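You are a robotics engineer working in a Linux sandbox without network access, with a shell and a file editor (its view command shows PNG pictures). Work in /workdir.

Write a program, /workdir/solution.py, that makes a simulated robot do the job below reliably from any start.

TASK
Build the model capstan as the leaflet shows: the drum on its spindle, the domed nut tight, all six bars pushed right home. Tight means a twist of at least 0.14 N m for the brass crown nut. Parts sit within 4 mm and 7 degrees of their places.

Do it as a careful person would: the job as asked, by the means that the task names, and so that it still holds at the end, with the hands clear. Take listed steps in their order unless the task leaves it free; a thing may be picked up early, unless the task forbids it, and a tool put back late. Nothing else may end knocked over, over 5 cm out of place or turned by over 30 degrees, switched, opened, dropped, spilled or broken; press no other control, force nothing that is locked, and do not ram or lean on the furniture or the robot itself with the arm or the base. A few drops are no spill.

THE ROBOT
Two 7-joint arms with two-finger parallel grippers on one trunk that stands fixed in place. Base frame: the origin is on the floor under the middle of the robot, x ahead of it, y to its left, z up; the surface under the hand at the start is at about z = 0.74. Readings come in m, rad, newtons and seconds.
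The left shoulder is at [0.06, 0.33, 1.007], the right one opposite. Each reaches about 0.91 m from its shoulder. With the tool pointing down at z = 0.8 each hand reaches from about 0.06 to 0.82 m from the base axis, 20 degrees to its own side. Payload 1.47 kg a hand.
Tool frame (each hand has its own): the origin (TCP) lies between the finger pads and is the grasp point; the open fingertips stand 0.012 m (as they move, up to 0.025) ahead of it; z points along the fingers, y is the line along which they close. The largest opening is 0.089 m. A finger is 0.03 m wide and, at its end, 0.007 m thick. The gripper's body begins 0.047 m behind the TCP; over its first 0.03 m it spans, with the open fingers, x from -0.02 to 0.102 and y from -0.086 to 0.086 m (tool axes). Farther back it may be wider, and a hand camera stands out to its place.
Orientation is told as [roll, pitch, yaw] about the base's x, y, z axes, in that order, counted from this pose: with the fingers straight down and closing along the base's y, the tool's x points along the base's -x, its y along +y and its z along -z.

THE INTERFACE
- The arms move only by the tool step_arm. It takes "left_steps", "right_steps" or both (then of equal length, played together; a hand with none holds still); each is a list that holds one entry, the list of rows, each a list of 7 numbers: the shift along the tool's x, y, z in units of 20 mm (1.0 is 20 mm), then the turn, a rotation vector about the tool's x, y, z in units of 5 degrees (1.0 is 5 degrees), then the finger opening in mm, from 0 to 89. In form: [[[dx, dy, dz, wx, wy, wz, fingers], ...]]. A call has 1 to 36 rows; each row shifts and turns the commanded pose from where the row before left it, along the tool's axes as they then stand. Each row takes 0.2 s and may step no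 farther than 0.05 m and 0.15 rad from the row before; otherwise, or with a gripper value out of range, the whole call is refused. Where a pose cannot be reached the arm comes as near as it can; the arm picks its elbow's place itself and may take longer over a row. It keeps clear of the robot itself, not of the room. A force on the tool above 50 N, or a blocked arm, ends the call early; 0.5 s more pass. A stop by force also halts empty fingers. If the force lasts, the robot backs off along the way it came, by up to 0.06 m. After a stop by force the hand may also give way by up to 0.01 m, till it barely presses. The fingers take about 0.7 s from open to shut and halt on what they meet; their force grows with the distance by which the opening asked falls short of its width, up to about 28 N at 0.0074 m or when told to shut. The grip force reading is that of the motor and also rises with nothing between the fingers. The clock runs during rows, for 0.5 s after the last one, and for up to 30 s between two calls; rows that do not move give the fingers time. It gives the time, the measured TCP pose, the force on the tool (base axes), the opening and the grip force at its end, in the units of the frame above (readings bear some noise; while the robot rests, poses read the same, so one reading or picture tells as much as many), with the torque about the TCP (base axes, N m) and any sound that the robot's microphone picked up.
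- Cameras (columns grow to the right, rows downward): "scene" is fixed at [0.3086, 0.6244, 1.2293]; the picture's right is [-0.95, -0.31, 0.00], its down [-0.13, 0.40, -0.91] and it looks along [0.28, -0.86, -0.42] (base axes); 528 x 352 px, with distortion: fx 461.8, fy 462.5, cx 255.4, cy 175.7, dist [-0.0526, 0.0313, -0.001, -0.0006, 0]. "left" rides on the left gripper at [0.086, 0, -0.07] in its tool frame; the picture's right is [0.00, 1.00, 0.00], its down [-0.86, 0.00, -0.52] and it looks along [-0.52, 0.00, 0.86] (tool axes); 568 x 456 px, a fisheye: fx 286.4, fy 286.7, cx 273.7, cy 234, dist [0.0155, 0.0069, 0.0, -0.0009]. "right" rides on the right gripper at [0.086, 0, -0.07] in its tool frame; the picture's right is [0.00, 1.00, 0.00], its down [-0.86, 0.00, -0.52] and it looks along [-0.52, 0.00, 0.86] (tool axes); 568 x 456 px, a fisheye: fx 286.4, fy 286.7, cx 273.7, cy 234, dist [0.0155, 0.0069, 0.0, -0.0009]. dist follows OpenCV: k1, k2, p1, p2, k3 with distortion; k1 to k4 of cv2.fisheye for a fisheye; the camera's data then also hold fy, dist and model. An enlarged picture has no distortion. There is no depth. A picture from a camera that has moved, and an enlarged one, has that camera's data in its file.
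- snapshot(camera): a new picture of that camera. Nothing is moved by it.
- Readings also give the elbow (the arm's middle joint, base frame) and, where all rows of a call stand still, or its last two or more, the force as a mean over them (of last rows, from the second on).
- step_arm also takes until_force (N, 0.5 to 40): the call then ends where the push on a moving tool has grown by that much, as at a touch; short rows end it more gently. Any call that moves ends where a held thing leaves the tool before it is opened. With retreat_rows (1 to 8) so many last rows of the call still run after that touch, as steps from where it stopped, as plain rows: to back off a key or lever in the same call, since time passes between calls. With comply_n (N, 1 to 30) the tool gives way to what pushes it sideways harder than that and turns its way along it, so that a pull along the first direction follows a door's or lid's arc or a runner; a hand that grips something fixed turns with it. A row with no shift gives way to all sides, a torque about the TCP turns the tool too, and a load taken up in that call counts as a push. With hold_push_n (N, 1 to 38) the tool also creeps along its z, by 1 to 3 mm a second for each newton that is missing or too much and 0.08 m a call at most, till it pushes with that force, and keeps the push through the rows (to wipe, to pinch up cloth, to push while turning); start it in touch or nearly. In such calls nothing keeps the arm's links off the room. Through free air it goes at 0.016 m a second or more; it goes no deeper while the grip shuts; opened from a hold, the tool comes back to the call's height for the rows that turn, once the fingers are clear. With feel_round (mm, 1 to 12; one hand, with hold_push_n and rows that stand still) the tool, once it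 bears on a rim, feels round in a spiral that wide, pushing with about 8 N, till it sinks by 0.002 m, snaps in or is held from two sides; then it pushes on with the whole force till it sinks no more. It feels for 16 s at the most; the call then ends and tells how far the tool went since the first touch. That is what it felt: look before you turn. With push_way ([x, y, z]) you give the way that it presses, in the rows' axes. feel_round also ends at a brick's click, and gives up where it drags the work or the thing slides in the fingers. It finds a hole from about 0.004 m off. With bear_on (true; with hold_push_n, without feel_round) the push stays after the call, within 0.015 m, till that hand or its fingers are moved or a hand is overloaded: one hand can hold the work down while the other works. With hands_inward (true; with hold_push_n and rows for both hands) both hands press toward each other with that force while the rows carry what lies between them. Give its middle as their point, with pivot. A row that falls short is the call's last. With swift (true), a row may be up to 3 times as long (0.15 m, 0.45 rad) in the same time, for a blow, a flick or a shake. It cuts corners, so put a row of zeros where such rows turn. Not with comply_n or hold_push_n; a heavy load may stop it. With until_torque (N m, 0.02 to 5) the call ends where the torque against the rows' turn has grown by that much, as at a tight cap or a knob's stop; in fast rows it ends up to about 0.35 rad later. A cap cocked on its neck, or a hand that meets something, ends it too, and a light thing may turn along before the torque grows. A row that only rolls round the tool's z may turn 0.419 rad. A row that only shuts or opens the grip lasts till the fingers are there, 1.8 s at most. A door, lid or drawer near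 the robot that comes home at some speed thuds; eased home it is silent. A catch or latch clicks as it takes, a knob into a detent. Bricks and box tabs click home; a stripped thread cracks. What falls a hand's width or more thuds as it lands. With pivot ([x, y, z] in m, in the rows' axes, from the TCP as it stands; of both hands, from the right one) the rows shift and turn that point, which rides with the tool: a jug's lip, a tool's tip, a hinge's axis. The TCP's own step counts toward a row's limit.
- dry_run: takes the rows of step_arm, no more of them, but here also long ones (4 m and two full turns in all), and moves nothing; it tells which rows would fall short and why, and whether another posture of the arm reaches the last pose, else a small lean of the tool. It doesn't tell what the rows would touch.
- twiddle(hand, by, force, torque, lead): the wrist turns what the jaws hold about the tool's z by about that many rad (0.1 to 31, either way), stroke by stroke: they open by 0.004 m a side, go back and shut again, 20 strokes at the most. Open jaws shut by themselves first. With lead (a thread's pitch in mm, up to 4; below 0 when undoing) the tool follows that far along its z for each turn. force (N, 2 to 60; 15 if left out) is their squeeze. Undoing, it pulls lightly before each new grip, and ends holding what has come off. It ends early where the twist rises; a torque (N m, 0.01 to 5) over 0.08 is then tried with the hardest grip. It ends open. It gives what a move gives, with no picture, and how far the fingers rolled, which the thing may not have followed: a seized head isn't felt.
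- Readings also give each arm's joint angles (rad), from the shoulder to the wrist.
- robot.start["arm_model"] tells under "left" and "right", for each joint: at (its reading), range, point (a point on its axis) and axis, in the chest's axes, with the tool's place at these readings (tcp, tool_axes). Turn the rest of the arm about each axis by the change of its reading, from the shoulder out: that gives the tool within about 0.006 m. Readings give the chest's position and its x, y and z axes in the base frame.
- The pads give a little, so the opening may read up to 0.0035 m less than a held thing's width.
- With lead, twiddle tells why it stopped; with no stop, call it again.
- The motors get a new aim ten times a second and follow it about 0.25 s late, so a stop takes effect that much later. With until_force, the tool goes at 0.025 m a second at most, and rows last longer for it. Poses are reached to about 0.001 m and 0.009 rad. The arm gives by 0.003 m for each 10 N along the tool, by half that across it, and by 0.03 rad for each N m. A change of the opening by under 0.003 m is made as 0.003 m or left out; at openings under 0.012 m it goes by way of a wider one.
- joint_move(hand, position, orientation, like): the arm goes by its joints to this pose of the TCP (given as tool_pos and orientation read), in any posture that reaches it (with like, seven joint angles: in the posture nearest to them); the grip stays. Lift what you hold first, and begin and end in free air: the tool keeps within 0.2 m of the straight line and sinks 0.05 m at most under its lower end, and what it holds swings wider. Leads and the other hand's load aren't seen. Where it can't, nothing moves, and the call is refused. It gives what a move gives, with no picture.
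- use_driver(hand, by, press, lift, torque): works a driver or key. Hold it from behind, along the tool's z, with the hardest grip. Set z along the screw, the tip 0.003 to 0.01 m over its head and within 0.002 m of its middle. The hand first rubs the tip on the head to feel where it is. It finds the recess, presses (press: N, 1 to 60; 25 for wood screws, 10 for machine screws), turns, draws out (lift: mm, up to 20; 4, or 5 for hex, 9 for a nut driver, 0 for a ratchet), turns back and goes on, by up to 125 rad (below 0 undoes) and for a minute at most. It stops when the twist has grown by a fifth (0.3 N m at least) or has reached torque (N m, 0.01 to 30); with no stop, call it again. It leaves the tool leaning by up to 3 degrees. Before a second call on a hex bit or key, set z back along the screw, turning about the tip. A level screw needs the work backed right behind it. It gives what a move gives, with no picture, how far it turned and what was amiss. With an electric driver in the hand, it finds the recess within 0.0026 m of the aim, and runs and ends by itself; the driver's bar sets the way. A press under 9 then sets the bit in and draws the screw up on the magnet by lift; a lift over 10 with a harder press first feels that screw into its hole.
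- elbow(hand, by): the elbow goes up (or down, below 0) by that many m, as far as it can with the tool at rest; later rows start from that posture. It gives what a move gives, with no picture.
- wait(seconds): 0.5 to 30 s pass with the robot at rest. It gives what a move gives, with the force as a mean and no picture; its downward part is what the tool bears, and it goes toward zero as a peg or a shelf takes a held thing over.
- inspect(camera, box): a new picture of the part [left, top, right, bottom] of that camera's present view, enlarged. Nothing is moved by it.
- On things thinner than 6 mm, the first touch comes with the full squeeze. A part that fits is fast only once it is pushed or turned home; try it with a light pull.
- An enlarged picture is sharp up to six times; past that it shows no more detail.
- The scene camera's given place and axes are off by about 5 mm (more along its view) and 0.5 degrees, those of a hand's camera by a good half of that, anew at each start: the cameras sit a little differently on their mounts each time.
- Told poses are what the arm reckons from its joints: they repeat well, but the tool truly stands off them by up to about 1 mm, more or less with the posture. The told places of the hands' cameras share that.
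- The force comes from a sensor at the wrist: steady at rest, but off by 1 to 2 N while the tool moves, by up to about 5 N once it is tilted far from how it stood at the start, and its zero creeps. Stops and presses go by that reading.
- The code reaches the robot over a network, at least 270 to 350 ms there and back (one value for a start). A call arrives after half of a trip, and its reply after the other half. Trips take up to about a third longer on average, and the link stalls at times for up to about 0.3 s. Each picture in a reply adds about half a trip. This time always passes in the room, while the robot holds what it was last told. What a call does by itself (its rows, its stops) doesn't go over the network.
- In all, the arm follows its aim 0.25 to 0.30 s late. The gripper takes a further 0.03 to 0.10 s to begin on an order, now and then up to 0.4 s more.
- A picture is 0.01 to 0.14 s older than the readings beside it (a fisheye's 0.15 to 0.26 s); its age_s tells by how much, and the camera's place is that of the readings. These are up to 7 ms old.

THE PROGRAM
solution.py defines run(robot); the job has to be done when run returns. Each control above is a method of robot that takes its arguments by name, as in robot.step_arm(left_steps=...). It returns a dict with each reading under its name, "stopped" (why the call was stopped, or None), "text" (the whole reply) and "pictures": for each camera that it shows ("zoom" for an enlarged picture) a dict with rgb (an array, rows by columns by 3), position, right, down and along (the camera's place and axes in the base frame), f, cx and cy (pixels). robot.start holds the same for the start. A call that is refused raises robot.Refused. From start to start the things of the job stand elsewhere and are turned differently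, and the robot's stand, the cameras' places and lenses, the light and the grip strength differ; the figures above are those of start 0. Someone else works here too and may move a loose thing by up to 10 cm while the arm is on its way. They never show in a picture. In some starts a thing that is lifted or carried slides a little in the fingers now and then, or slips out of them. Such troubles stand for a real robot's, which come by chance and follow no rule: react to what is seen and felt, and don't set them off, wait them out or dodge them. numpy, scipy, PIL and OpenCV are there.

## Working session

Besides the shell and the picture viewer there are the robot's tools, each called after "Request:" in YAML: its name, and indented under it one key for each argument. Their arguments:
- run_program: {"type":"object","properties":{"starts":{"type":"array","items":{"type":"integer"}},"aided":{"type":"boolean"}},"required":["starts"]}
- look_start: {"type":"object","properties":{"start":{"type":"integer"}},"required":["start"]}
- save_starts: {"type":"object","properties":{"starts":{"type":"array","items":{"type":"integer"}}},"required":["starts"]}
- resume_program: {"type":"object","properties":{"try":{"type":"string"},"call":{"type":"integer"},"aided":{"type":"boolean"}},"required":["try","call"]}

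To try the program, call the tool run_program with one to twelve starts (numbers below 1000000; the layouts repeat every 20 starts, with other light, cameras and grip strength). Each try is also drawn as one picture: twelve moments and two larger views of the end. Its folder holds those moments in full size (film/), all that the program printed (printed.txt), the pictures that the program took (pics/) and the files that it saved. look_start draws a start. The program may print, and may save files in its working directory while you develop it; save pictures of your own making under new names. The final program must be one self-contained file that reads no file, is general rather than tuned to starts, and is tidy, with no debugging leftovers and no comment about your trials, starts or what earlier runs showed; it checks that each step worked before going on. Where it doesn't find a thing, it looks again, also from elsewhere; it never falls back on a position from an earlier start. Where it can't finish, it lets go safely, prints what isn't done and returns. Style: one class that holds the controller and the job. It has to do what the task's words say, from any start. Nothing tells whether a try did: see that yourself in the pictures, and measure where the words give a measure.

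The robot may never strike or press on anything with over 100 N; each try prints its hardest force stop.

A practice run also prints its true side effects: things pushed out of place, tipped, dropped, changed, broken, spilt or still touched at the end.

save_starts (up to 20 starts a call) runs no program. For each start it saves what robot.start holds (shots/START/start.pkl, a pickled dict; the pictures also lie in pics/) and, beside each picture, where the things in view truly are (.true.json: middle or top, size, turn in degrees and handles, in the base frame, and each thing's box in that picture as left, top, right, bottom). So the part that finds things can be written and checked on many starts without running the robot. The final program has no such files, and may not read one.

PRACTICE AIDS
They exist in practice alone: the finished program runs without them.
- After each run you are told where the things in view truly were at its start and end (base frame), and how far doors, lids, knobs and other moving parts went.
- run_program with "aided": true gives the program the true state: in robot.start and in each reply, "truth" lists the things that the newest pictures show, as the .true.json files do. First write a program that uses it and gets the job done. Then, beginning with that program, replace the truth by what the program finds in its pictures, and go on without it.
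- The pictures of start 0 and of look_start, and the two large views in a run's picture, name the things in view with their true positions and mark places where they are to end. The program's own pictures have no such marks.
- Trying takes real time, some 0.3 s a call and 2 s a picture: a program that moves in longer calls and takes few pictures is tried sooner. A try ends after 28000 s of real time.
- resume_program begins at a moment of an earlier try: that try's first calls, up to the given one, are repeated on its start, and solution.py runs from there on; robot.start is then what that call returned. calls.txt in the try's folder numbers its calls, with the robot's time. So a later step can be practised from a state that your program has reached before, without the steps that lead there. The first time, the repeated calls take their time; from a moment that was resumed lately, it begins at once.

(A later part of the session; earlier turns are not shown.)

```bash
cd /workdir; ls; ls dev; wc dev/ctl.py; cat dev/mk.sh; cat dev/ev.sh
```

```text
dev
pics
runs
shots
solution.py
start0
a.png
aided.py
aidedlib.py
b.png
b1.py
b2.py
b3.py
b4.py
b5.py
bundle.py
c1.py
c2.pkl
c2.py
c3.py
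ctl.py
ctl_025.py
ctl_033.py
ctl_051.py
ctl_063.py
d1.py
d2.py
data.py
dims.py
drop.py
ed.py
ev.sh
fin.py
h1.py
h2.npy
h2.py
h3.py
h4.py
h5.py
held.pkl
ld.py
lib.py
logs.py
lost.py
mk.sh
mont.py
n1.py
n2.py
n3.py
n4.py
n5.py
off.py
p1.py
p2.py
probe.py
roll.py
roll2.py
s1.py
s2.py
s3.py
s4.py
s5.py
show.py
stats.py
stopdrum.py
stopnut.py
summ.py
t1.py
t10.py
t2.py
t3.py
t4.py
t5.py
t6.py
t7.py
t8.py
t9.py
track.py
u1.py
u2.py
v1.py
vis.py
wrap.py
 1324  8250 69411 dev/ctl.py
#!/bin/bash
cd /workdir; cat dev/ctl.py dev/wrap.py $1 > solution.py; python -m pyflakes dev/ctl.py 2>/dev/null; python -c "import solution"
#!/bin/bash
# compact event view
grep -v "find_nut nut q0.[0-4]" /workdir/runs/$1/events.txt | sed -E 's/stopped in row ([0-9]+) \((left|right) hand\):[ a-z]*/r\1 /; s/ tilt 0\/0.0//; s/ +/ /g; s/\[ /[/g' | cut -c1-${2:-150}
```

```bash
cd /workdir; sed -n 1,480p dev/ctl.py
```

```text
"""Builds the model capstan: drum on the spindle, crown nut tight, six bars pushed home.

The left hand mounts the drum; the right hand does the nut and the bars, and turns the drum by
each new bar to bring the next socket round. Parts are found by colour in the hand cameras' wide
pictures and then measured, on the table and in the fingers, by fitting their outlines to enlarged
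pictures. A pose is a pair (position, axes) in the base frame; lengths are in m, angles in rad.
"""
import cv2
import numpy as np
from scipy.spatial.transform import Rotation

LEFT, RIGHT = "left", "right"
UP = np.array([0.0, 0.0, 1.0])
LEVEL = np.eye(3)
FINGERS_DOWN = np.diag([-1.0, 1.0, -1.0])
LIGHT, RED, YELLOW = np.eye(3)  # the channels of a view's colour maps
WOOD = YELLOW + 0.3 * LIGHT

SHOULDER = {LEFT: np.array([0.06, 0.33, 1.007]), RIGHT: np.array([0.06, -0.33, 1.007])}
ARM = 0.712  # from the shoulder to the wrist, nearly stretched
REACH = 0.703  # on the level, at the capstan's height, with the fingers straight down
POSTURE = {LEFT: [0.6, 0, 0, 1.9, 0, 1.2, -2.3], RIGHT: [0, 0, 0, 1.8, 0, 1.3, 1.5]}
WOUND = 0.5  # the most that the upper arm may roll out of that posture; thrice that with a full hand
LOOKOUTS = {  # x, y and yaw of the hand for wide pictures
    LEFT: [(0.48, 0.06, 0.2), (0.58, 0.10, 1.0), (0.36, 0.16, 0.2), (0.50, -0.05, 0.3)],
    RIGHT: [(0.55, -0.32, 1.57), (0.45, -0.10, 1.57), (0.40, -0.25, 0.6), (0.62, -0.15, 1.9),
            (0.42, -0.42, 1.2)],
}
PARKING = {LEFT: (0.36, 0.42, 0.9), RIGHT: (0.55, -0.32, 1.57)}
LEAST_SWING = 0.35  # the least yaw of a hand from its arm's direction
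WRIST = 0.24  # from the TCP back to the wrist
CLEAR = 0.90  # an empty hand at this height passes over everything on the table
HIGH = 1.0  # height of the hands at lookouts and when parked

TABLE = 0.74
DECK, DECK_HALF = TABLE + 0.025, 0.085
DISC_RADIUS = 0.0348
SEAT = TABLE + 0.029  # top of the black disc that the drum stands on
SPINDLE_TIP = TABLE + 0.116
DRUM_RADIUS, FOOT_RADIUS, DRUM_HEIGHT = 0.0286, 0.0268, 0.076
DRUM_TOP = SEAT + DRUM_HEIGHT
SOCKET = SEAT + 0.0632  # height of the sockets' middles
SOCKET_MOUTH = 0.0277  # from the drum's axis
NUT_TIGHT = DRUM_TOP + 0.001  # underside of the nut when it is run down
NUT_TWIST = 0.22
BAR_HALF = 0.055
BAR_HOME = 0.066  # from the drum's axis to the middle of a bar that is right home
BAR_WIDTH, NUT_WIDTH = 0.01, 0.026
NUT_HALF = 0.0085  # half the nut's height
BAR_OPENING = 20  # of the fingers, in mm, on their way down to a loose bar
FALLEN_TILT = 1.535  # of a drum that lies on its head's and its foot's rims
SLANT = 0.85  # of the hand to the drum's axis, so that rolling the wrist lays the drum down or stands it up
DROOP = 0.052  # how far a bar sags in its socket
SIXTH = np.pi / 3
PIVOT = 0.02  # from the drum's axis to the point about which a bar sags and swings
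CREPT, LOOSE = 0.002, 0.0035  # a bar this far out is pushed home once more, or for as long as it takes
ASKEW = 0.0014  # a bar this far aside is set straight

# How far a guessed pose may be off: three shifts and three turns, in the thing's own axes.
STANDING = (0.01, 0.01, 0.0003, 0, 0, 0)
STANDING_ROUGHLY = (0.01, 0.01, 0.005, 0, 0, 0)
IN_SOCKET = (0.005, 0.003, 0, 0, 0, 0.2)
LYING = (0.01, 0.01, 0.006, 0, 0.01, 0.1)
LEANING = (0.01, 0.01, 0.002, 0.1, 0.1, 0.1)
FALLEN = (0.003, 0.01, 0.01, 0.3, 0, 0)
GRIPPED_DRUM = (0.005, 0.001, 0.005, 0.01, 0.1, 0)
GRIPPED_NUT = (0.001, 0.001, 0.002, 0, 0, 0)
GRIPPED_BAR = (0.005, 0.0005, 0.004, 0, 0.1, 0.005)
CAMERA_PLAY = (0.004, 0.004, 0.004, 0.002, 0.002, 0.002)

MAP_STEP = 0.002
MAP = np.stack(np.meshgrid(np.arange(0.16, 0.90, MAP_STEP), np.arange(-0.58, 0.40, MAP_STEP), [0.0],
                           indexing="ij"), -1)[:, :, 0]


def turn(vector):
    return Rotation.from_rotvec(vector).as_matrix()


def turn_between(first, second):
    """The rotation vector, in the first axes, that leads to the second axes."""
    return Rotation.from_matrix(first.T @ second).as_rotvec()


def tool_axes(yaw, pitch=0.0, roll=0.0):
    return Rotation.from_euler("xyz", [roll, pitch, yaw]).as_matrix() @ FINGERS_DOWN


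def heading(angle):
    return np.array([np.cos(angle), np.sin(angle), 0.0])


def bearing(vector):
    return np.arctan2(vector[1], vector[0])


def span(vector):
    return np.hypot(vector[0], vector[1])


def at(point, z):
    return np.array([point[0], point[1], z])


def wrap(angle, period=2 * np.pi):
    return (angle + period / 2) % period - period / 2


def among(angle, sockets):
    return any(abs(wrap(angle - other)) < SIXTH / 2 for other in sockets)


def ramp(value, low, high):
    return np.clip((value - low) / (high - low), 0, 1)


def ring(radius, z, angles):
    return np.column_stack([radius * np.cos(angles), radius * np.sin(angles), np.full(len(angles), z)])


def compose(outer, inner):
    return outer[0] + outer[1] @ inner[0], outer[1] @ inner[1]


def invert(pose):
    return -pose[1].T @ pose[0], pose[1].T


def apart(first, second):
    """How far two poses are from each other, with a turn counted at a finger's length."""
    return max(np.linalg.norm(first[0] - second[0]), 0.06 * np.linalg.norm(turn_between(first[1], second[1])))


class CapstanBuilder:
    """The controller and the job. A step that goes wrong raises RuntimeError and is tried again."""

    def __init__(self, robot):
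        self.robot = robot
        self.now = dict(robot.start)
        self.aim = {hand: self.pose(hand) for hand in SHOULDER}
        self.opening = {hand: 89.0 for hand in SHOULDER}
        self.mount_error = {hand: np.zeros(6) for hand in SHOULDER}
        self.calibrated = set()
        self.lens = {hand: self.as_view(hand, robot.start["pictures"][hand]) for hand in SHOULDER}
        self.in_hand = {}  # the pose of what a hand holds, in its tool frame
        self.picked_at = {}
        self.last_held = {}  # where that thing was when the hand last had it
        self.stand = {}  # where the drum and the nut first stood, by the hand that picks them
        self.hanging = {hand: 0.0 for hand in SHOULDER}  # how far a held thing hangs below the fingertips
        self.axis = None  # the middle of the disc's top
        self.planks = None  # the direction of the deck's seams, which the bars are lined up with
        self.failed = []  # the poses of the hands at picks that failed
        self.mishaps = 0  # how many rounds in a row have gone wrong
        self.radius = DRUM_RADIUS  # of the capstan as far as it is built
        self.nut_stopped = False
        self.pushed = []  # the angles of the bars that were pushed home since the drum last turned
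        self.straightened = []  # and of those that were set straight since then

    # ---------------------------------------------------------------- pictures

    def as_view(self, hand, picture):
        """A picture as maps of log brightness, redness and yellowness, with its camera."""
        rgb = np.log(cv2.GaussianBlur(picture["rgb"].astype(np.float32), (0, 0), 0.7) + 8)
        view = {
            "maps": np.dstack([rgb.mean(2), rgb[..., 0] - rgb[..., 1], rgb[..., 1] - rgb[..., 2]]),
            "eye": np.array(picture["position"]),
            "axes": np.column_stack([picture[name] for name in ("right", "down", "along")]),
            "focus": np.array([picture["f"], picture.get("fy", picture["f"])]),
            "middle": np.array([picture["cx"], picture["cy"]]),
            "fisheye": picture["dist"] if picture.get("model") == "fisheye" else None,
            "tool": self.pose(hand),
        }
        return self.remounted(view, self.mount_error[hand])

    @staticmethod
    def remounted(view, error):
        """The view with its camera shifted and turned on the hand by these six numbers."""
        axes = view["tool"][1]
        return {**view, "eye": view["eye"] + axes @ error[:3], "axes": turn(axes @ error[3:]) @ view["axes"]}

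    @staticmethod
    def project(view, points):
        local = (points - view["eye"]) @ view["axes"]
        if view["fisheye"] is None:
            scale = 1 / np.maximum(local[..., 2], 1e-4)
        else:
            radius = np.hypot(local[..., 0], local[..., 1]) + 1e-12
            angle = np.arctan2(radius, local[..., 2])
            scale = angle * np.polyval([*view["fisheye"][::-1], 1], angle ** 2) / radius
        return view["middle"] + view["focus"] * local[..., :2] * scale[..., None]

    @staticmethod
    def within(view, pixels):
        return np.all((pixels > 3) & (pixels < np.array(view["maps"].shape[1::-1]) - 4), axis=-1)

    @staticmethod
    def in_line(view, point, z):
        """The place at this height that is seen in line with a point."""
        ray = point - view["eye"]
        return view["eye"] + ray * (z - view["eye"][2]) / ray[2]

    @staticmethod
    def sample(maps, pixels):
        grid = pixels.astype(np.float32).reshape(len(pixels), -1, 2)
        values = cv2.remap(maps, grid, None, cv2.INTER_LINEAR, borderMode=cv2.BORDER_REPLICATE)
        return values.reshape(pixels.shape[:-1] + (3,))

    def look(self, hand):
        return self.as_view(hand, self.read(self.robot.snapshot(camera=hand))["pictures"][hand])

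    def zoom(self, hand, outline, pose, margin=0.012):
        """An enlarged picture of the thing that is expected at this pose."""
        lens = self.lens[hand]
        place, axes = compose(compose(lens["tool"], invert(self.pose(hand))), pose)
        points = outline(axes.T @ (lens["eye"] - place))[0] @ axes.T + place
        pixels = self.project(lens, points[:, None] + margin * np.vstack([LEVEL, -LEVEL])).reshape(-1, 2)
        size = np.array(lens["maps"].shape[1::-1])
        side = int(np.clip(np.ptp(pixels, axis=0).max(), 95, size.min()))
        corner = np.clip((pixels.min(0) + pixels.max(0) - side) / 2, 0, size - side).astype(int)
        reply = self.robot.inspect(camera=hand, box=[*corner.tolist(), *(corner + side).tolist()])
        return self.as_view(hand, self.read(reply)["pictures"]["zoom"])

    # ---------------------------------------------------------------- outlines
    # Given the eye's place in a part's own frame, an outline lists points on the part's visible
    # edges, a second point just along each edge, and the colour that is stronger on its left.

    @staticmethod
    def rim(eye, radius, z, colour, share=0.9):
        """The side of a circle round the z axis that faces the eye."""
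        half = share * np.arccos(min(1.0, radius / max(span(eye), 1e-6)))
        angles = bearing(eye) + np.linspace(-half, half, 36)
        return np.array([ring(radius, z, angles), ring(radius, z, angles + 0.01), np.tile(colour, (36, 1))])

    @staticmethod
    def silhouette(eye, corners, colour, count):
        """The border of the convex body with these corners."""
        rays = corners - eye
        ahead = rays.mean(0) / np.linalg.norm(rays.mean(0))
        right = np.cross(ahead, LEVEL[np.argmin(np.abs(ahead))])
        flat = rays @ np.column_stack([right, np.cross(ahead, right)]) / (rays @ ahead)[:, None]
        order = cv2.convexHull((1000 * flat).astype(np.float32), clockwise=True, returnPoints=False).ravel()
        order = np.append(order, order[0])
        way = np.append(0, np.cumsum(np.linalg.norm(np.diff(flat[order], axis=0), axis=1)))
        stops = (np.arange(count) + 0.5) / count
        points = [np.column_stack([np.interp(stops + step, way / way[-1], c) for c in corners[order].T])
                  for step in (0, 1e-4)]
        return np.array([*points, np.tile(colour, (count, 1))])

    def turned(self, eye, profile, colour, count=80):
        """The border of a convex body with this profile (radius, z) round the z axis."""
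        angles = np.arange(48) * np.pi / 24
        return self.silhouette(eye, np.vstack([ring(*level, angles) for level in profile]), colour, count)

    def top_outline(self, eye):
        """The red top of the drum, which is all that shows from straight above."""
        return self.turned(eye, [(0.0289, 0.0731), (0.0253, DRUM_HEIGHT)], RED)

    def band_outline(self, eye):
        return np.hstack([self.rim(eye, DRUM_RADIUS, z, side * YELLOW)
                          for z, side in ((0.0526, 1), (0.0580, -1), (0.0678, 1), (0.0728, -1))])

    def head_outline(self, eye):
        top = self.top_outline(eye)
        return np.hstack([self.band_outline(eye), top[:, top[0, :, :2] @ eye[:2] < 0]])

    def drum_outline(self, eye):
        return np.hstack([self.head_outline(eye), self.rim(eye, FOOT_RADIUS, 0, -LIGHT)])

    def capstan_outline(self, eye):
        """The drum's head over the disc, as they stand when the drum is seated."""
        return np.hstack([self.head_outline(eye), self.rim(eye, DISC_RADIUS, DECK - SEAT, -LIGHT, 1.0)])

    def foot_outline(self, eye):
        return self.turned(eye, [(FOOT_RADIUS, 0), (FOOT_RADIUS, 0.006)], -LIGHT - RED, 40)

    def upturned_outline(self, eye):
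        """The drum standing on its head, with the dark bore in its foot."""
        return np.hstack([self.foot_outline(eye), self.turned(eye, [(0.0055, 0)], -LIGHT, 20)])

    def fallen_outline(self, eye):
        """The drum from any side: its bands, and the borders of head, flanks and foot."""
        head = self.turned(eye, [(DRUM_RADIUS, 0.051), (0.0289, 0.0731), (0.0253, DRUM_HEIGHT)], RED + YELLOW)
        body = self.turned(eye, [(0.0258, 0.006), (0.019, 0.05)], RED, 240)
        flanks = body[:, (body[0, :, 2] > 0.007) & (body[0, :, 2] < 0.04)]
        return np.hstack([self.band_outline(eye), head[:, head[0, :, 2] > 0.0512], flanks, self.foot_outline(eye)])

    def disc_outline(self, eye):
        return self.turned(eye, [(DISC_RADIUS, DECK - SEAT), (DISC_RADIUS, 0)], -LIGHT)

    def nut_outline(self, eye):
        dome = [(0.0131 * np.cos(a), 0.0084 + 0.0096 * np.sin(a)) for a in np.linspace(0, np.pi / 2, 10)]
        border = self.turned(eye, [(0.013, 0), *dome], YELLOW)
        border[2, border[0, :, 2] > 0.004] -= 0.5 * LIGHT
        return border

    def underside_outline(self, eye):
        """The nut upside down, with its dark bore."""
        border = self.nut_outline(eye)
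        border[2] = YELLOW
        return np.hstack([border, self.turned(eye, [(0.0033, 0)], -LIGHT, 30)])

    def dome_outline(self, eye):
        """The nut on the spindle, where its knurl mirrors the drum and only the dome stands out."""
        border = self.nut_outline(eye)
        border[2] = YELLOW - RED
        return border[:, border[0, :, 2] > 0.004]

    def bar_outline(self, eye):
        """Where a bar's end face shows, that is redder than the table, if not brighter."""
        signs = np.array([(x, y, z) for x in (-1, 1) for y in (-1, 1) for z in (-1, 1)])
        corners = np.vstack([signs * (BAR_HALF - 0.002, 0.005, 0.005), signs * (BAR_HALF, 0.0039, 0.0038)])
        border = self.silhouette(eye, corners, WOOD, 120)
        along = np.abs(border[0, :, 0])
        border[2, (along > BAR_HALF - 0.001) & (border[0, :, 2] < 0)] = 1.5 * RED + 0.5 * YELLOW
        ends = border[:, along > BAR_HALF - 0.0021]
        return np.hstack([border, ends, ends])

    def bar_end_outline(self, eye):
        """The outer half of a bar."""
        border = self.bar_outline(eye)
        return border[:, border[0, :, 0] < 0]

    def bar_tip_outline(self, eye):
        """The inner half of the held bar, whose tip is seen against the drum."""
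        border = self.bar_outline(eye)
        tip = border[0, :, 0] > BAR_HALF - 0.0021
        border[2, tip] = 0.3 * LIGHT - 0.5 * RED
        return np.hstack([border[:, border[0, :, 0] > 0], border[:, tip]])

    # ---------------------------------------------------------------- fitting

    def lay(self, view, outline, pose):
        """The outline's points in the picture, with pixel, normal and colour; none if most are outside."""
        place, axes = pose
        points, onward, colours = outline(axes.T @ (view["eye"] - place))
        pixels = self.project(view, points @ axes.T + place)
        along = self.project(view, onward @ axes.T + place) - pixels
        normals = along[:, ::-1] * (1, -1) / (np.linalg.norm(along, axis=1)[:, None] + 1e-12)
        seen = self.within(view, pixels)
        seen &= seen.mean() > 0.5
        return points[seen], pixels[seen], normals[seen], colours[seen]

    def best_shift(self, view, pixels, normals, colours, reach):
        """The shift of a whole outline, within so many pixels, that meets the most edges."""
        step = max(2.0, reach / 14)
        maps = cv2.GaussianBlur(view["maps"], (0, 0), 0.6 * step)
        steps = np.arange(-int(reach / step), int(reach / step) + 1) * step
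        shifts = np.stack(np.meshgrid(steps, steps), -1).reshape(-1, 2)
        left, right = [self.sample(maps, (pixels + side * step * normals)[:, None] + shifts) for side in (1, -1)]
        score = np.clip(np.einsum("nsc,nc->ns", left - right, colours), -0.1, 0.4).mean(0)
        return shifts[np.argmax(score - 0.02 * (shifts ** 2).sum(1) / reach ** 2)]

    def nearest_edges(self, view, pixels, normals, colours, reach):
        """For each point, the distance along its normal to the likeliest edge, and that edge's weight."""
        steps = np.arange(-reach - 4.0, reach + 5)
        lines = pixels[:, None] + steps[:, None] * normals[:, None]
        sideways = (normals[:, ::-1] * (2, -2))[:, None]
        values = sum(self.sample(view["maps"], lines + side * sideways) for side in (-1, 0, 1)) / 3
        kernel = np.array([[-0.15, -0.4, -0.45, 0, 0.45, 0.4, 0.15]])
        slope = cv2.filter2D(np.einsum("nsc,nc->ns", values, colours), -1, kernel)[:, 3:-3]
        before, here, after, steps = slope[:, :-2], slope[:, 1:-1], slope[:, 2:], steps[4:-4]
        peaks = (here >= before) & (here > after) & (here > 0.05)
        best = np.arange(len(pixels)), np.argmax(peaks * np.abs(here) ** 0.5 * 0.5 ** (steps / reach) ** 2, 1)
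        fine = 0.5 * (before - after)[best] / np.minimum((before - 2 * here + after)[best], -1e-6)
        return steps[best[1]] + np.clip(fine, -0.5, 0.5), peaks[best] * ramp(here[best], 0, 0.2)

    def fit(self, views, outline, pose, spread, search=0.012, mount_spread=(0,) * 6):
        """Fits an outline to pictures, from a guessed pose that may be off by about spread.

        An outline may be a tuple of pieces, which are sought separately. spread holds three shifts and
        three turns in the part's axes; mount_spread frees the camera's place on the hand too. Returns
        the pose, the share of the outline that lies on edges, and the camera's correction.
        """
        pieces = outline if isinstance(outline, tuple) else (outline,)
        spread = np.array([*spread, *mount_spread], float)
        free = np.diag(spread)[spread > 0]

        def state(guess):
            change = guess @ free
            moved = [self.remounted(view, change[6:]) for view in views for _ in pieces]
            return compose(pose, (change[:3], turn(change[3:6]))), moved

        def misses(guess, marks):
            (place, axes), moved = state(guess)
            return np.concatenate([((self.project(view, points @ axes.T + place) - edges) * normals).sum(1)
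                                   for view, (points, edges, normals) in zip(moved, marks)])

        guess, unit = np.zeros(len(free)), np.eye(len(free))
        for reach in (None, 10, 6, 4, 3):
            trial, moved = state(guess)
            marks, weights = [], []
            for view, piece in zip(moved, pieces * len(views)):
                points, pixels, normals, colours = self.lay(view, piece, trial)
                if len(points) < 20:
                    return pose, 0.0, np.zeros(6)
                if reach:
                    offsets, weight = self.nearest_edges(view, pixels, normals, colours, reach)
                else:
                    wide = search * view["focus"][0] / np.linalg.norm(trial[0] - view["eye"])
                    offsets = normals @ self.best_shift(view, pixels, normals, colours, wide)
                    weight = np.full(len(points), 0.01)
                marks.append((points, pixels + offsets[:, None] * normals, normals))
                weights.append(weight)
            weights, miss = np.concatenate(weights), misses(guess, marks)
            slopes = np.column_stack([(misses(guess + 1e-3 * e, marks) - miss) / 1e-3 for e in unit])
            step = np.zeros(len(free))
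            for scale in (reach or 1e4) / np.arange(1, 5):
                trust = slopes.T * weights / (1 + ((miss + slopes @ step) / scale) ** 2) ** 2 / 4
                step = np.linalg.solve(trust @ slopes + unit, -trust @ miss - guess)
            guess = guess + step
        share = np.mean(weights * (np.abs(miss + slopes @ step) < 2))
        return state(guess)[0], share, (guess @ free)[6:]

    def fit_tilted(self, view, outline, guess, spread, enough):
        """Fits an outline; till its share is enough, it also tries tilted guesses, which must do clearly better."""
        pose, share, _ = self.fit([view], outline, guess, spread)
        for tilt in (0.12, -0.12, 0.25, -0.25):
            if share < enough and spread[4]:
                other, better, _ = self.fit([view], outline, (guess[0], guess[1] @ turn([0, tilt, 0])), spread)
                if better > share + 0.1:
                    pose, share = other, better
        return pose, share

    def fit_fallen_nut(self, view, foot):
        """Tries the nut upright, upside down and on its side. Returns the place under it, its axes and the share."""
        lies = [(LEVEL, NUT_HALF, self.nut_outline, STANDING),
                (FINGERS_DOWN, NUT_HALF, self.underside_outline, STANDING)]
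        lies += [(turn(yaw * UP) @ turn([0, np.pi / 2, 0]), NUT_WIDTH / 2, self.nut_outline, FALLEN)
                 for yaw in np.arange(12) * np.pi / 6]
        fits = [self.fit([view], outline, (foot + height * UP - NUT_HALF * axes[:, 2], axes), spread)
                for axes, height, outline, spread in lies]
        (place, axes), share, _ = max(fits, key=lambda fit: fit[1] + 0.1 * abs(fit[0][1][2, 2]))
        return (at(place + NUT_HALF * axes[:, 2], foot[2]), axes), share

    def socket_angle(self, view, axis):
        """The direction of the drum's sockets, modulo a sixth of a turn, and how plainly they show."""
        angles = bearing(view["eye"] - axis) + np.radians(np.arange(-70, 70, 0.25))
        wall = np.array([ring(SOCKET_MOUTH, SOCKET + z, angles) for z in np.linspace(-0.003, 0.003, 7)])
        light = self.sample(view["maps"], self.project(view, wall + at(axis, 0)))[..., 0].mean(0)
        rise = np.convolve(light, np.repeat([1, 0, -1], [8, 3, 8]) / 8, "same")
        rise[:10] = rise[-10:] = 0
        half = int(np.degrees(np.arcsin(0.0055 / SOCKET_MOUTH)) * 4)
        edges = np.clip(np.roll(rise, -half), 0, 0.8) ** 0.5 * np.clip(-np.roll(rise, half), 0, 0.8) ** 0.5
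        edges[:half] = edges[-half:] = 0
        score = np.bincount(np.arange(len(angles)) % 240, edges)
        score = np.convolve(np.tile(score, 3), np.ones(5) / 5, "same")[240:480]
        return angles[np.argmax(score)], score.max()

    # ---------------------------------------------------------------- finding

    def from_above(self, view, z):
        """A wide picture redrawn on the level z of the map, in colours relative to the table's."""
        pixels = self.project(view, MAP + z * UP)
        rays = (MAP + z * UP - view["eye"]) @ view["tool"][1]
        seen = self.within(view, pixels) & (rays[..., 2] > -0.45 * rays[..., 0])
        colours = self.sample(view["maps"], pixels)
        shown = colours[::4, ::4][seen[::4, ::4]]
        table = np.median(shown[shown[:, 0] >= np.median(shown[:, 0])], axis=0)
        return np.moveaxis((colours - table) * seen[..., None], -1, 0).astype(np.float32)

    @staticmethod
    def ring_mean(image, inner, outer):
        steps = np.arange(-int(outer / MAP_STEP), int(outer / MAP_STEP) + 1) * MAP_STEP
        radius = np.hypot(*np.meshgrid(steps, steps))
        kernel = ((radius >= inner) & (radius <= outer)).astype(np.float32)
        return cv2.filter2D(image, -1, kernel / kernel.sum(), borderType=cv2.BORDER_CONSTANT)

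    @staticmethod
    def peaks(score, least, spacing, most):
        """The map cells where a score peaks, best first."""
        score, cells = score.copy(), []
        while score.max() > least and len(cells) < most:
            cells.append(np.unravel_index(np.argmax(score), score.shape))
            score[np.linalg.norm(MAP - MAP[cells[-1]], axis=-1) < spacing] = least
        return cells

    def spot_base(self, view):
        """Places where a wooden deck surrounds something that is not wood."""
        light, red, yellow = self.from_above(view, SEAT)
        wood = ramp(yellow, 0.1, 0.22) * ramp(red, 0.5, 0.35) * ramp(light, -0.9, -0.6)
```

```bash
cd /workdir; sed -n 480,900p dev/ctl.py
```

```text
        wood = ramp(yellow, 0.1, 0.22) * ramp(red, 0.5, 0.35) * ramp(light, -0.9, -0.6)
        score = (self.ring_mean(wood, 0.042, 0.08) - self.ring_mean(wood, 0, 0.03)
                 - 0.5 * self.ring_mean(wood, 0.12, 0.135))
        return [(at(MAP[cell], SEAT), LEVEL) for cell in self.peaks(score, 0.3, 0.06, 2)]

    def spot_drum(self, view, z):
        """Places of red patches at this height that are about as wide as the drum."""
        red = ramp(self.from_above(view, z)[1], 0.3, 0.5)
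        score = self.ring_mean(red, 0, 0.026) - self.ring_mean(red, 0.033, 0.042)
        return [at(MAP[cell], TABLE) for cell in self.peaks(score, 0.3, 0.04, 3)]

    def spot_nut(self, view):
        """Places of small round brass things."""
        _, red, yellow = self.from_above(view, TABLE + 0.009)
        brass = ramp(yellow - red, 0.15, 0.4) * ramp(yellow, 0.35, 0.6)
        score = self.ring_mean(brass, 0, 0.011) - self.ring_mean(brass, 0.019, 0.026)
        return [at(MAP[cell], TABLE) for cell in self.peaks(score, 0.25, 0.025, 5)]

    def spot_bars(self, view):
        """Poses of pale wooden strips of a bar's length and width."""
        z = TABLE + 0.017
        light, _, yellow = self.from_above(view, z)
        wood = np.clip(yellow, -0.05, 0.4) + 0.3 * np.clip(light, -0.6, 0.3)
        side = int(np.hypot(*wood.shape))
        best, yaw = np.zeros_like(wood), np.zeros_like(wood)
        for degrees in range(0, 180, 5):
            warp = cv2.getRotationMatrix2D((wood.shape[1] / 2, wood.shape[0] / 2), degrees, 1)
            warp[:, 2] += (side - np.array(wood.shape[::-1])) / 2
            piece = cv2.blur(cv2.warpAffine(wood, warp, (side, side)), (13, 3))
            ridge = piece - np.maximum(np.roll(piece, 6, 0), np.roll(piece, -6, 0))
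            parts = [np.roll(ridge, shift, 1) for shift in (-20, -7, 7, 20)]
            beyond = np.maximum(np.roll(ridge, 35, 1), np.roll(ridge, -35, 1)).clip(0)
            score = (np.mean(parts, 0) + np.min(parts, 0) - beyond) / 2
            score = cv2.warpAffine(score, warp, wood.shape[::-1], flags=cv2.INTER_LINEAR | cv2.WARP_INVERSE_MAP)
            yaw[score > best] = np.radians(90 - degrees)
            best = np.maximum(best, score)
        return [(at(MAP[cell], z), turn(yaw[cell] * UP)) for cell in self.peaks(best, 0.1, 0.03, 10)]

    def footings(self, view, place, height):
        """Where a thing may stand that was spotted by a point at this height: on the drum, deck or table."""
        top, deck = [at(self.in_line(view, place + height * UP, z + height), z) for z in (DRUM_TOP, DECK)]
        options = [(top, span(top - self.axis) < DRUM_RADIUS), (deck, self.off_deck(deck) < 0), (place, True)]
        return [foot for foot, borne in options if borne]

    def shine(self, view, nut):
        """How much the brightest spot on a nut outshines the rest: the crown nut is the polished one."""
        steps = np.linspace(-0.007, 0.007, 15)
        patch = np.stack([*np.meshgrid(steps, steps), np.full((15, 15), 0.011)], -1)
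        light = self.sample(view["maps"], self.project(view, nut + patch))[..., 0]
        return np.percentile(light, 99) - np.median(light)

    def has_ends(self, view, bar):
        """Whether a strip is seen to end where a bar does: the bar rest's rails are as wide, but run on."""
        for lengths in np.outer((-1, 1), BAR_HALF + np.arange(0.008, 0.068, 0.002)):
            beyond = np.array([[(x, y, 0) for x in lengths] for y in (-0.012, 0, 0.012)])
            pixels = self.project(view, bar[0] + beyond @ bar[1].T)
            left, middle, right = self.sample(view["maps"], pixels) @ WOOD
            seen = self.within(view, pixels).all(0)
            if not seen[:7].all() or np.percentile((middle - np.maximum(left, right))[seen], 65) > 0.06:
                return False
        return True

    @staticmethod
    def lying_drum(place, yaw):
        """The pose of a drum on its side, with its middle over this place on the table."""
        middle = place + DRUM_RADIUS * UP, turn(yaw * UP) @ turn([0, FALLEN_TILT, 0])
        return compose(middle, (-0.04 * UP, LEVEL))

    def find_base(self, hand, view):
        for guess in self.spot_base(view):
            close = self.zoom(hand, self.capstan_outline, guess, 0.025)
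            for outline in (self.capstan_outline, self.disc_outline):
                pose, share, _ = self.fit([close], outline, guess, STANDING_ROUGHLY, 0.025)
                if share > 0.55:
                    return at(pose[0], SEAT), LEVEL
        return None

    def find_drum(self, hand, view):
        """The drum seated on the spindle, standing elsewhere, upturned or lying on its side."""
        seated = self.axis, LEVEL
        close = self.zoom(hand, self.capstan_outline, seated)
        if self.fit([close], self.capstan_outline, seated, STANDING_ROUGHLY)[1] > 0.55:
            return seated
        for place in self.spot_drum(view, TABLE + DRUM_HEIGHT):
            for foot in self.footings(view, place, DRUM_HEIGHT):
                close = self.zoom(hand, self.drum_outline, (foot, LEVEL), 0.02)
                pose, share, _ = self.fit([close], self.drum_outline, (foot, LEVEL), STANDING_ROUGHLY, 0.02)
                if share > 0.45:
                    return at(pose[0], foot[2]), LEVEL
        for place in self.spot_drum(view, TABLE + 0.04):
            guess = place + DRUM_HEIGHT * UP, FINGERS_DOWN
            pose, share, _ = self.fit([view], self.upturned_outline, guess, STANDING, 0.025)
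            if share > 0.85:
                return pose
            for yaw in np.arange(18) * np.pi / 9:
                guess = self.lying_drum(place, yaw)
                pose, share, _ = self.fit([view], self.fallen_outline, guess, FALLEN, 0.02)
                if share > 0.58:
                    return pose
        return None

    def find_nut(self, hand, view):
        """The polished nut; or, as a fallen one looks like any other, a nut near where it left the fingers."""
        for place in sorted(self.spot_nut(view), key=lambda place: -self.shine(view, place)):
            for foot in self.footings(view, place, NUT_HALF):
                close = self.zoom(hand, self.nut_outline, (foot, LEVEL))
                pose, share, _ = self.fit([close], self.nut_outline, (foot, LEVEL), STANDING_ROUGHLY)
                if share > 0.6 and self.shine(close, pose[0]) > 0.55:
                    return at(pose[0], foot[2]), LEVEL
                if hand in self.last_held and span(foot - self.last_held[hand]) < 0.15:
                    pose, share = self.fit_fallen_nut(close, foot)
                    if share > 0.6 and pose[1][2, 2] < 0.5:
                        return pose[0], LEVEL
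        return None

    def find_bar(self, hand, view):
        """The loose bar that shows best, of those where picks failed least often."""
        found = []
        for guess in self.spot_bars(view):
            if span(self.in_line(view, guess[0], SOCKET) - self.axis) > BAR_HOME + 0.03:
                pose, share, _ = self.fit([view], self.bar_outline, guess, LYING)
                if share > 0.76 and TABLE < pose[0][2] < DECK + 0.012 and self.has_ends(view, pose):
                    found.append((share - self.failures_near(pose), pose))
        return max(found, key=lambda bar: bar[0])[1] if found else None

    def find(self, hand, name, finder):
        """Looks for a thing from where the hand is, then from the lookouts; after mishaps, in another order."""
        lookouts = [None, *LOOKOUTS[hand]]
        first = max(self.mishaps - 1, 0) % len(lookouts)
        for lookout in lookouts[first:] + lookouts[:first]:
            if lookout:
                self.travel(hand, (at(lookout, HIGH), tool_axes(lookout[2])))
            pose = finder(hand, self.look(hand))
            if pose is not None:
                return pose
        raise RuntimeError(f"the {name} is not in sight")

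    def calibrate(self, hand, outline, pose):
        """Learns how the camera sits on the hand by looking at the drum from three sides."""
        if hand in self.calibrated:
            return pose
        views = []
        for swing in (0.6, 1.4, 2.2):
            self.travel(hand, (pose[0] + 0.135 * UP, tool_axes(self.outward(hand, pose[0]) + swing)))
            views.append(self.zoom(hand, outline, pose, 0.02))
        pose, share, error = self.fit(views, outline, pose, (0.01, 0.01, 0, 0, 0, 0), 0.02, CAMERA_PLAY)
        if share < 0.6:
            raise RuntimeError("the drum is not where it was seen")
        self.mount_error[hand] = error
        self.calibrated.add(hand)
        return pose

    def sight_base(self, hand, outline, station):
        """Measures the base from the pose station(), following it if it has been moved."""
        for _ in range(5):
            self.travel(hand, station())
            if self.unwind(hand):
                self.travel(hand, station())
            view = self.zoom(hand, outline, (self.axis, LEVEL))
            (place, _), share, _ = self.fit([view], outline, (self.axis, LEVEL), STANDING)
            if share < 0.45 or hand not in self.calibrated:
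                (place, _), share, _ = self.fit([view], outline, (self.axis, LEVEL), STANDING_ROUGHLY)
            if share < 0.45:
                self.axis = self.find(hand, "base", self.find_base)[0]
                continue
            self.axis, moved = at(place, SEAT), span(place - self.axis)
            if moved < 0.008:
                return view
        raise RuntimeError("the base cannot be made out")

    def sight_held(self, hand, spread, least, *pieces):
        """Measures how a thing now sits in the fingers, by these pieces of its outline."""
        guess = self.held(hand)
        view = self.zoom(hand, lambda eye: np.hstack([piece(eye) for piece in pieces]), guess, 0.01)
        pose, share = self.fit_tilted(view, pieces, guess, spread, least + 0.15)
        if share < least:
            raise RuntimeError("it is not clear how the part sits in the fingers")
        self.in_hand[hand] = compose(invert(self.pose(hand)), pose)

    def view_deck(self, hand):
        return self.zoom(hand, lambda eye: self.turned(eye, [(0.125, SOCKET - SEAT)], RED), (self.axis, LEVEL))

    def plank_angle(self, view):
        """The direction of the seams in the deck."""
        steps = np.arange(-0.075, 0.075, 0.0005)
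        patch = np.stack([*np.meshgrid(steps, steps), np.full((len(steps),) * 2, DECK - SEAT)], -1)
        light = self.sample(view["maps"], self.project(view, self.axis + patch))[..., 0]
        slope = cv2.Sobel(light, -1, 1, 0) + 1j * cv2.Sobel(light, -1, 0, 1)
        radius = np.hypot(patch[..., 0], patch[..., 1])
        slope = slope[(radius > 0.05) & (radius < 0.075)]
        return np.angle(np.sum(slope ** 2 / (np.abs(slope) ** 2 + 0.3))) / 2 + np.pi / 2

    def survey_bars(self):
        """Looks down on the capstan. Lists each filled socket's angle, and how far out and aside its bar sits."""
        def station():
            yaw = self.outward(RIGHT, self.axis) + 1.65
            return at(self.axis + 0.06 * heading(yaw), 0.96), tool_axes(yaw, 0.3)

        self.sight_base(RIGHT, self.top_outline, station)
        view = self.view_deck(RIGHT)
        angles = np.radians(np.arange(0, 360, 0.5))
        spokes = np.array([ring(radius, SOCKET, angles) for radius in np.linspace(0.095, 0.115, 8)])
        wood = (self.sample(view["maps"], self.project(view, at(self.axis, 0) + spokes)) @ WOOD).mean(0)
        ridge = np.clip(wood - np.maximum(np.roll(wood, 11), np.roll(wood, -11)), 0, 0.3)
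        score = sum(np.roll(ridge, shift) for shift in range(-4, 5)).reshape(6, -1).sum(0)
        seen = []
        for angle in angles[np.argmax(score)] + SIXTH * np.arange(6):
            guess = self.bar_pose(angle, BAR_HOME, DROOP)
            (place, axes), share, _ = self.fit([view], self.bar_end_outline, guess, IN_SOCKET, 0.008)
            if share > 0.48 and abs(axes[:, 1] @ (place - self.axis)) < 0.004:
                seen.append((angle, place, axes[:, 0], share))
        if not seen:
            self.planks = self.plank_angle(view)
        lever = BAR_HOME - PIVOT if len(seen) == 6 else 0  # the bars' roots tell best, but only as a mean
        drum = np.angle(sum(share ** 4 * np.exp(6j * bearing(self.axis - place - lever * along))
                            for _, place, along, share in seen)) / 6
        bars = []
        for angle, place, _, share in seen:
            angle += wrap(drum - angle, SIXTH)
            inward, aside, _ = compose(invert(self.bar_pose(angle, BAR_HOME)), (place, LEVEL))[0]
            bars.append((angle, -inward if share > 0.85 else min(-inward, LOOSE), aside))
        return bars

    # ---------------------------------------------------------------- motion

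    def read(self, reply):
        self.now.update(reply)
        return reply

    def pose(self, hand):
        roll, pitch, yaw = self.now[hand + "_orientation"]
        return np.array(self.now[hand + "_tool_pos"]), tool_axes(yaw, pitch, roll)

    def off_by(self, hand, pose):
        return apart(self.pose(hand), pose)

    @staticmethod
    def outward(hand, point):
        return bearing(point - SHOULDER[hand])

    def reachable(self, hand, pose):
        """A pose of the hand, brought toward the shoulder if the arm is too short for it."""
        wrist = pose[0] - WRIST * pose[1][:, 2] - SHOULDER[hand]
        beyond = span(wrist) - np.sqrt(ARM ** 2 - wrist[2] ** 2)
        return pose[0] - max(0, beyond) * heading(bearing(wrist)), pose[1]

    def swing(self, hand, pose):
        """The hand's yaw from the arm's own direction. The wrist cannot pass through zero."""
        return (bearing(-pose[1][:, 0]) - self.outward(hand, pose[0])) % (2 * np.pi)

    def follow(self, hand, poses, **feel):
        """Steps through poses. Returns why a feeling move stopped, or None if it ran to its end."""
        for first in range(0, len(poses), 36):
            rows = []
            for pose in poses[first:first + 36]:
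                shift, spin = compose(invert(self.aim[hand]), pose)
                rows.append([*(shift / 0.02).tolist(), *(np.degrees(turn_between(LEVEL, spin)) / 5).tolist(),
                             float(self.opening[hand])])
                self.aim[hand] = pose
            reply = self.read(self.robot.step_arm(**{hand + "_steps": [rows]}, **feel))
            astray = self.off_by(hand, self.aim[hand]) > 0.004
            if reply["stopped"] or astray or "hold_push_n" in feel:
                self.aim[hand] = self.pose(hand)
            if hand in self.in_hand:
                self.last_held[hand] = self.held(hand)[0]
                if self.now[hand + "_width"] < 0.004:
                    del self.in_hand[hand]
                    raise RuntimeError("the part slipped out of the fingers")
            if feel and (reply["stopped"] or "hold_push_n" in feel):
                return reply["stopped"]
            if reply["stopped"] or astray:
                raise RuntimeError(reply["stopped"] or f"the {hand} hand did not get where it was sent")
        return None

    @staticmethod
    def line(start, end, step, eased=True):
        spin = turn_between(start[1], end[1])
        count = int(max(np.linalg.norm(end[0] - start[0]) / step, np.linalg.norm(spin) / 0.09)) + 1
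        shares = np.arange(1, count + 1) / count
        if eased:
            shares = (1 - np.cos(np.pi * shares)) / 2
        return [(start[0] + share * (end[0] - start[0]), start[1] @ turn(share * spin)) for share in shares]

    def go(self, hand, *way, step=0.012):
        way = [self.aim[hand], *way]
        self.follow(hand, [pose for leg in zip(way, way[1:]) for pose in self.line(*leg, step)] + way[-1:])

    def settle(self, hand, pose):
        """Goes to a pose in free air and takes out what the arm is still off."""
        self.go(hand, pose)
        for _ in range(3):
            if self.off_by(hand, pose) > 0.00035:
                self.aim[hand] = self.pose(hand)
                self.go(hand, pose)

    def touch(self, hand, pose, force, step=0.004):
        """Moves toward a pose till something pushes back. Returns whether it did."""
        return bool(self.follow(hand, self.line(self.aim[hand], pose, step, eased=False), until_force=force))

    def travel(self, hand, pose):
        """Goes up, across on the robot's side of the table, away from the leaflets, and down."""
        start = self.aim[hand]
        clear = CLEAR + self.hanging[hand] * (hand in self.in_hand)
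        ends = [at(end[0], max(end[0][2], clear)) for end in (start, pose)]
        near, far = sorted(ends, key=lambda end: end[0])
        corner = (near + far) / 2
        if span(far - near) > 0.12:
            corner = np.array([near[0], far[1], max(near[2], far[2])])
        before, after = [self.swing(hand, end) + self.outward(hand, end[0]) for end in (start, pose)]
        way = [(ends[0], start[1]), (corner, start[1] @ turn((before - after) / 2 * UP)), (ends[1], pose[1]), pose]
        self.go(hand, *[self.reachable(hand, stop) for stop in way], step=0.018 if hand in self.in_hand else 0.028)

    def fingers(self, hand, opening):
        self.opening[hand] = opening
        self.follow(hand, [self.aim[hand]] * 3)
        return self.now[hand + "_width"]

    def park(self, hand):
        self.aim[hand] = self.pose(hand)
        self.travel(hand, (at(PARKING[hand], HIGH), tool_axes(PARKING[hand][2])))

    def take_posture(self, hand):
        """Brings an arm to its first lookout with the wrist wound the way that the job needs."""
        if self.pose(hand)[0][2] < CLEAR - 0.005:
            raise RuntimeError("the hand is too low for the arm to swing round")
        x, y, yaw = LOOKOUTS[hand][0]
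        self.read(self.robot.joint_move(hand=hand, position=[x, y, HIGH], orientation=[0.0, 0.0, yaw],
                                        like=POSTURE[hand]))
        self.aim[hand] = self.pose(hand)
        return self.off_by(hand, (at((x, y), HIGH), tool_axes(yaw))) < 0.01

    def unwind(self, hand, anyway=False):
        """Takes the first posture again if the shoulder has wound round, which shifts the hand off its told pose."""
        if not anyway and abs(self.now[hand + "_joint angles"][2]) < WOUND * (3 if hand in self.in_hand else 1):
            return False
        self.travel(hand, (at(LOOKOUTS[hand][0], HIGH), tool_axes(LOOKOUTS[hand][0][2])))
        return self.take_posture(hand)

    # ---------------------------------------------------------------- handling

    def held(self, hand):
        return compose(self.pose(hand), self.in_hand[hand])

    def holding_at(self, hand, pose):
        """The pose of the hand that puts what it holds at this pose."""
        return compose(pose, invert(self.in_hand[hand]))

    def leaned(self, hand, place, axes):
        """A pose of the hand, with the wrist leaned toward the shoulder as far as reach demands."""
        beyond = span(place - WRIST * axes[:, 2] - SHOULDER[hand]) - REACH
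        sideways = heading(self.outward(hand, place) - np.pi / 2)
        return place, turn(np.arcsin(np.clip(beyond / WRIST, 0, 0.7)) * sideways) @ axes

    def off_deck(self, points):
        """How far points lie outside the deck's square."""
        return np.abs((points - self.axis) @ turn(self.planks * UP))[..., :2].max(-1) - DECK_HALF

    def room(self, pose, opening):
        """How far the fingers and the gripper's body would be from the model."""
        half = opening / 2000
        fingers = [(x, side * (half + out), z) for x in (-0.015, 0, 0.015) for side in (-1, 1)
                   for out, z in ((0, 0.025), (0.008, 0.025), (0.015, 0), (0.035, -0.02), (0.042, -0.047))]
        body = [(x, y, -0.047) for x in (-0.02, 0.02, 0.06, 0.105) for y in np.linspace(-0.05, 0.05, 5)]
        points = pose[0] + np.array(fingers + body) @ pose[1].T
        out, z = np.linalg.norm((points - self.axis)[:, :2], axis=1), points[:, 2]
        return np.min([np.maximum(self.off_deck(points), z - DECK), np.maximum(out - self.radius, z - SOCKET - 0.008),
                       np.maximum(out - DRUM_RADIUS, z - SPINDLE_TIP)])

    def hover(self, pose, opening, least):
        """A pose drawn back along the fingers, by at least so much, till the hand is clear of the model."""
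        poses = [compose(pose, (-back * UP, LEVEL)) for back in np.arange(least, 0.17, 0.01)]
        return max(poses, key=lambda pose: min(self.room(pose, opening), 0.005))

    def times_failed(self, pose):
        return sum(apart(pose, other) < 0.007 for other in self.failed)

    def failures_near(self, pose):
        return sum(span(pose[0] - other[0]) < 0.025 for other in self.failed)

    def roomiest(self, grasps, opening):
        """Of the poses that failed least often, the first that leaves the hand room, or the most room."""
        return max(grasps, key=lambda pose: (-self.times_failed(pose), min(self.room(pose, opening), 0.015)))

    def drum_grasp(self, drum):
        """By a standing drum's upper end. The hand leans back as it will need to reach over the spindle."""
        place = drum[0] + DRUM_HEIGHT / 2 * drum[1][:, 2] + (DRUM_HEIGHT / 2 - 0.01) * UP
        lean = np.clip((span(self.axis - SHOULDER[LEFT]) - 0.63) / 0.2, 0.5, SLANT) if drum[1][2, 2] > 0 else SLANT
        yaws = self.outward(LEFT, place) + np.arange(0.55, 2.5, 0.2)
        return self.roomiest([self.leaned(LEFT, place, tool_axes(yaw, -lean)) for yaw in yaws], 89)

    def fallen_grasp(self, drum):
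        """From above, across the fallen drum's head or else from end to end."""
        grasps = []
        for quarter, height in ((0, 0.058), (2, 0.058), (1, 0.038), (3, 0.038)):
            place, yaw = drum[0] + drum[1] @ (-0.01, 0, height), bearing(drum[1][:, 2]) + quarter * np.pi / 2
            if abs(wrap(yaw - self.outward(LEFT, place))) > LEAST_SWING:
                grasps.append(self.leaned(LEFT, place, tool_axes(yaw)))
        return self.roomiest(grasps, 89)

    def nut_grasp(self, nut):
        """Across the nut's knurl, with its dome up, down or along the fingers' width."""
        outward, dome = self.outward(RIGHT, nut[0]), nut[1][:, 2]
        swings = sorted(np.linspace(LEAST_SWING, 2 * np.pi - LEAST_SWING, 110), key=lambda swing: abs(swing - 1.2))
        across = [abs(np.cross(heading(outward + swing), dome)[2]) for swing in swings]
        yaws = outward + np.array(swings)[np.array(across) < min(across) + 0.1]
        return self.roomiest([self.leaned(RIGHT, nut[0] + 0.0275 * UP + shift * heading(yaw), tool_axes(yaw))
                              for shift in (0, 0.008, -0.008) for yaw in yaws], 45)

    def bar_grasp(self, bar):
        """At the bar's middle or else, with the very fingertips, toward either end."""
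        first = self.outward(RIGHT, bar[0]) + LEAST_SWING
        grasps = []
        for yaw in np.arange((bearing(bar[1][:, 0]) - first) % np.pi, 2 * (np.pi - LEAST_SWING), np.pi) + first:
            for shift, depth in ((0, 0.015), (-0.018, 0.02), (0.018, 0.02)):
                place, axes = self.leaned(RIGHT, bar[0] + shift * heading(yaw), tool_axes(yaw))
                grasps.append((place - max(depth, TABLE + 0.0275 - place[2]) * axes[:, 2], axes))
        return self.roomiest(grasps, BAR_OPENING)

    def straddle(self, hand, pose, opening):
        """Comes in along the open fingers from a little way off."""
        self.opening[hand] = opening
```

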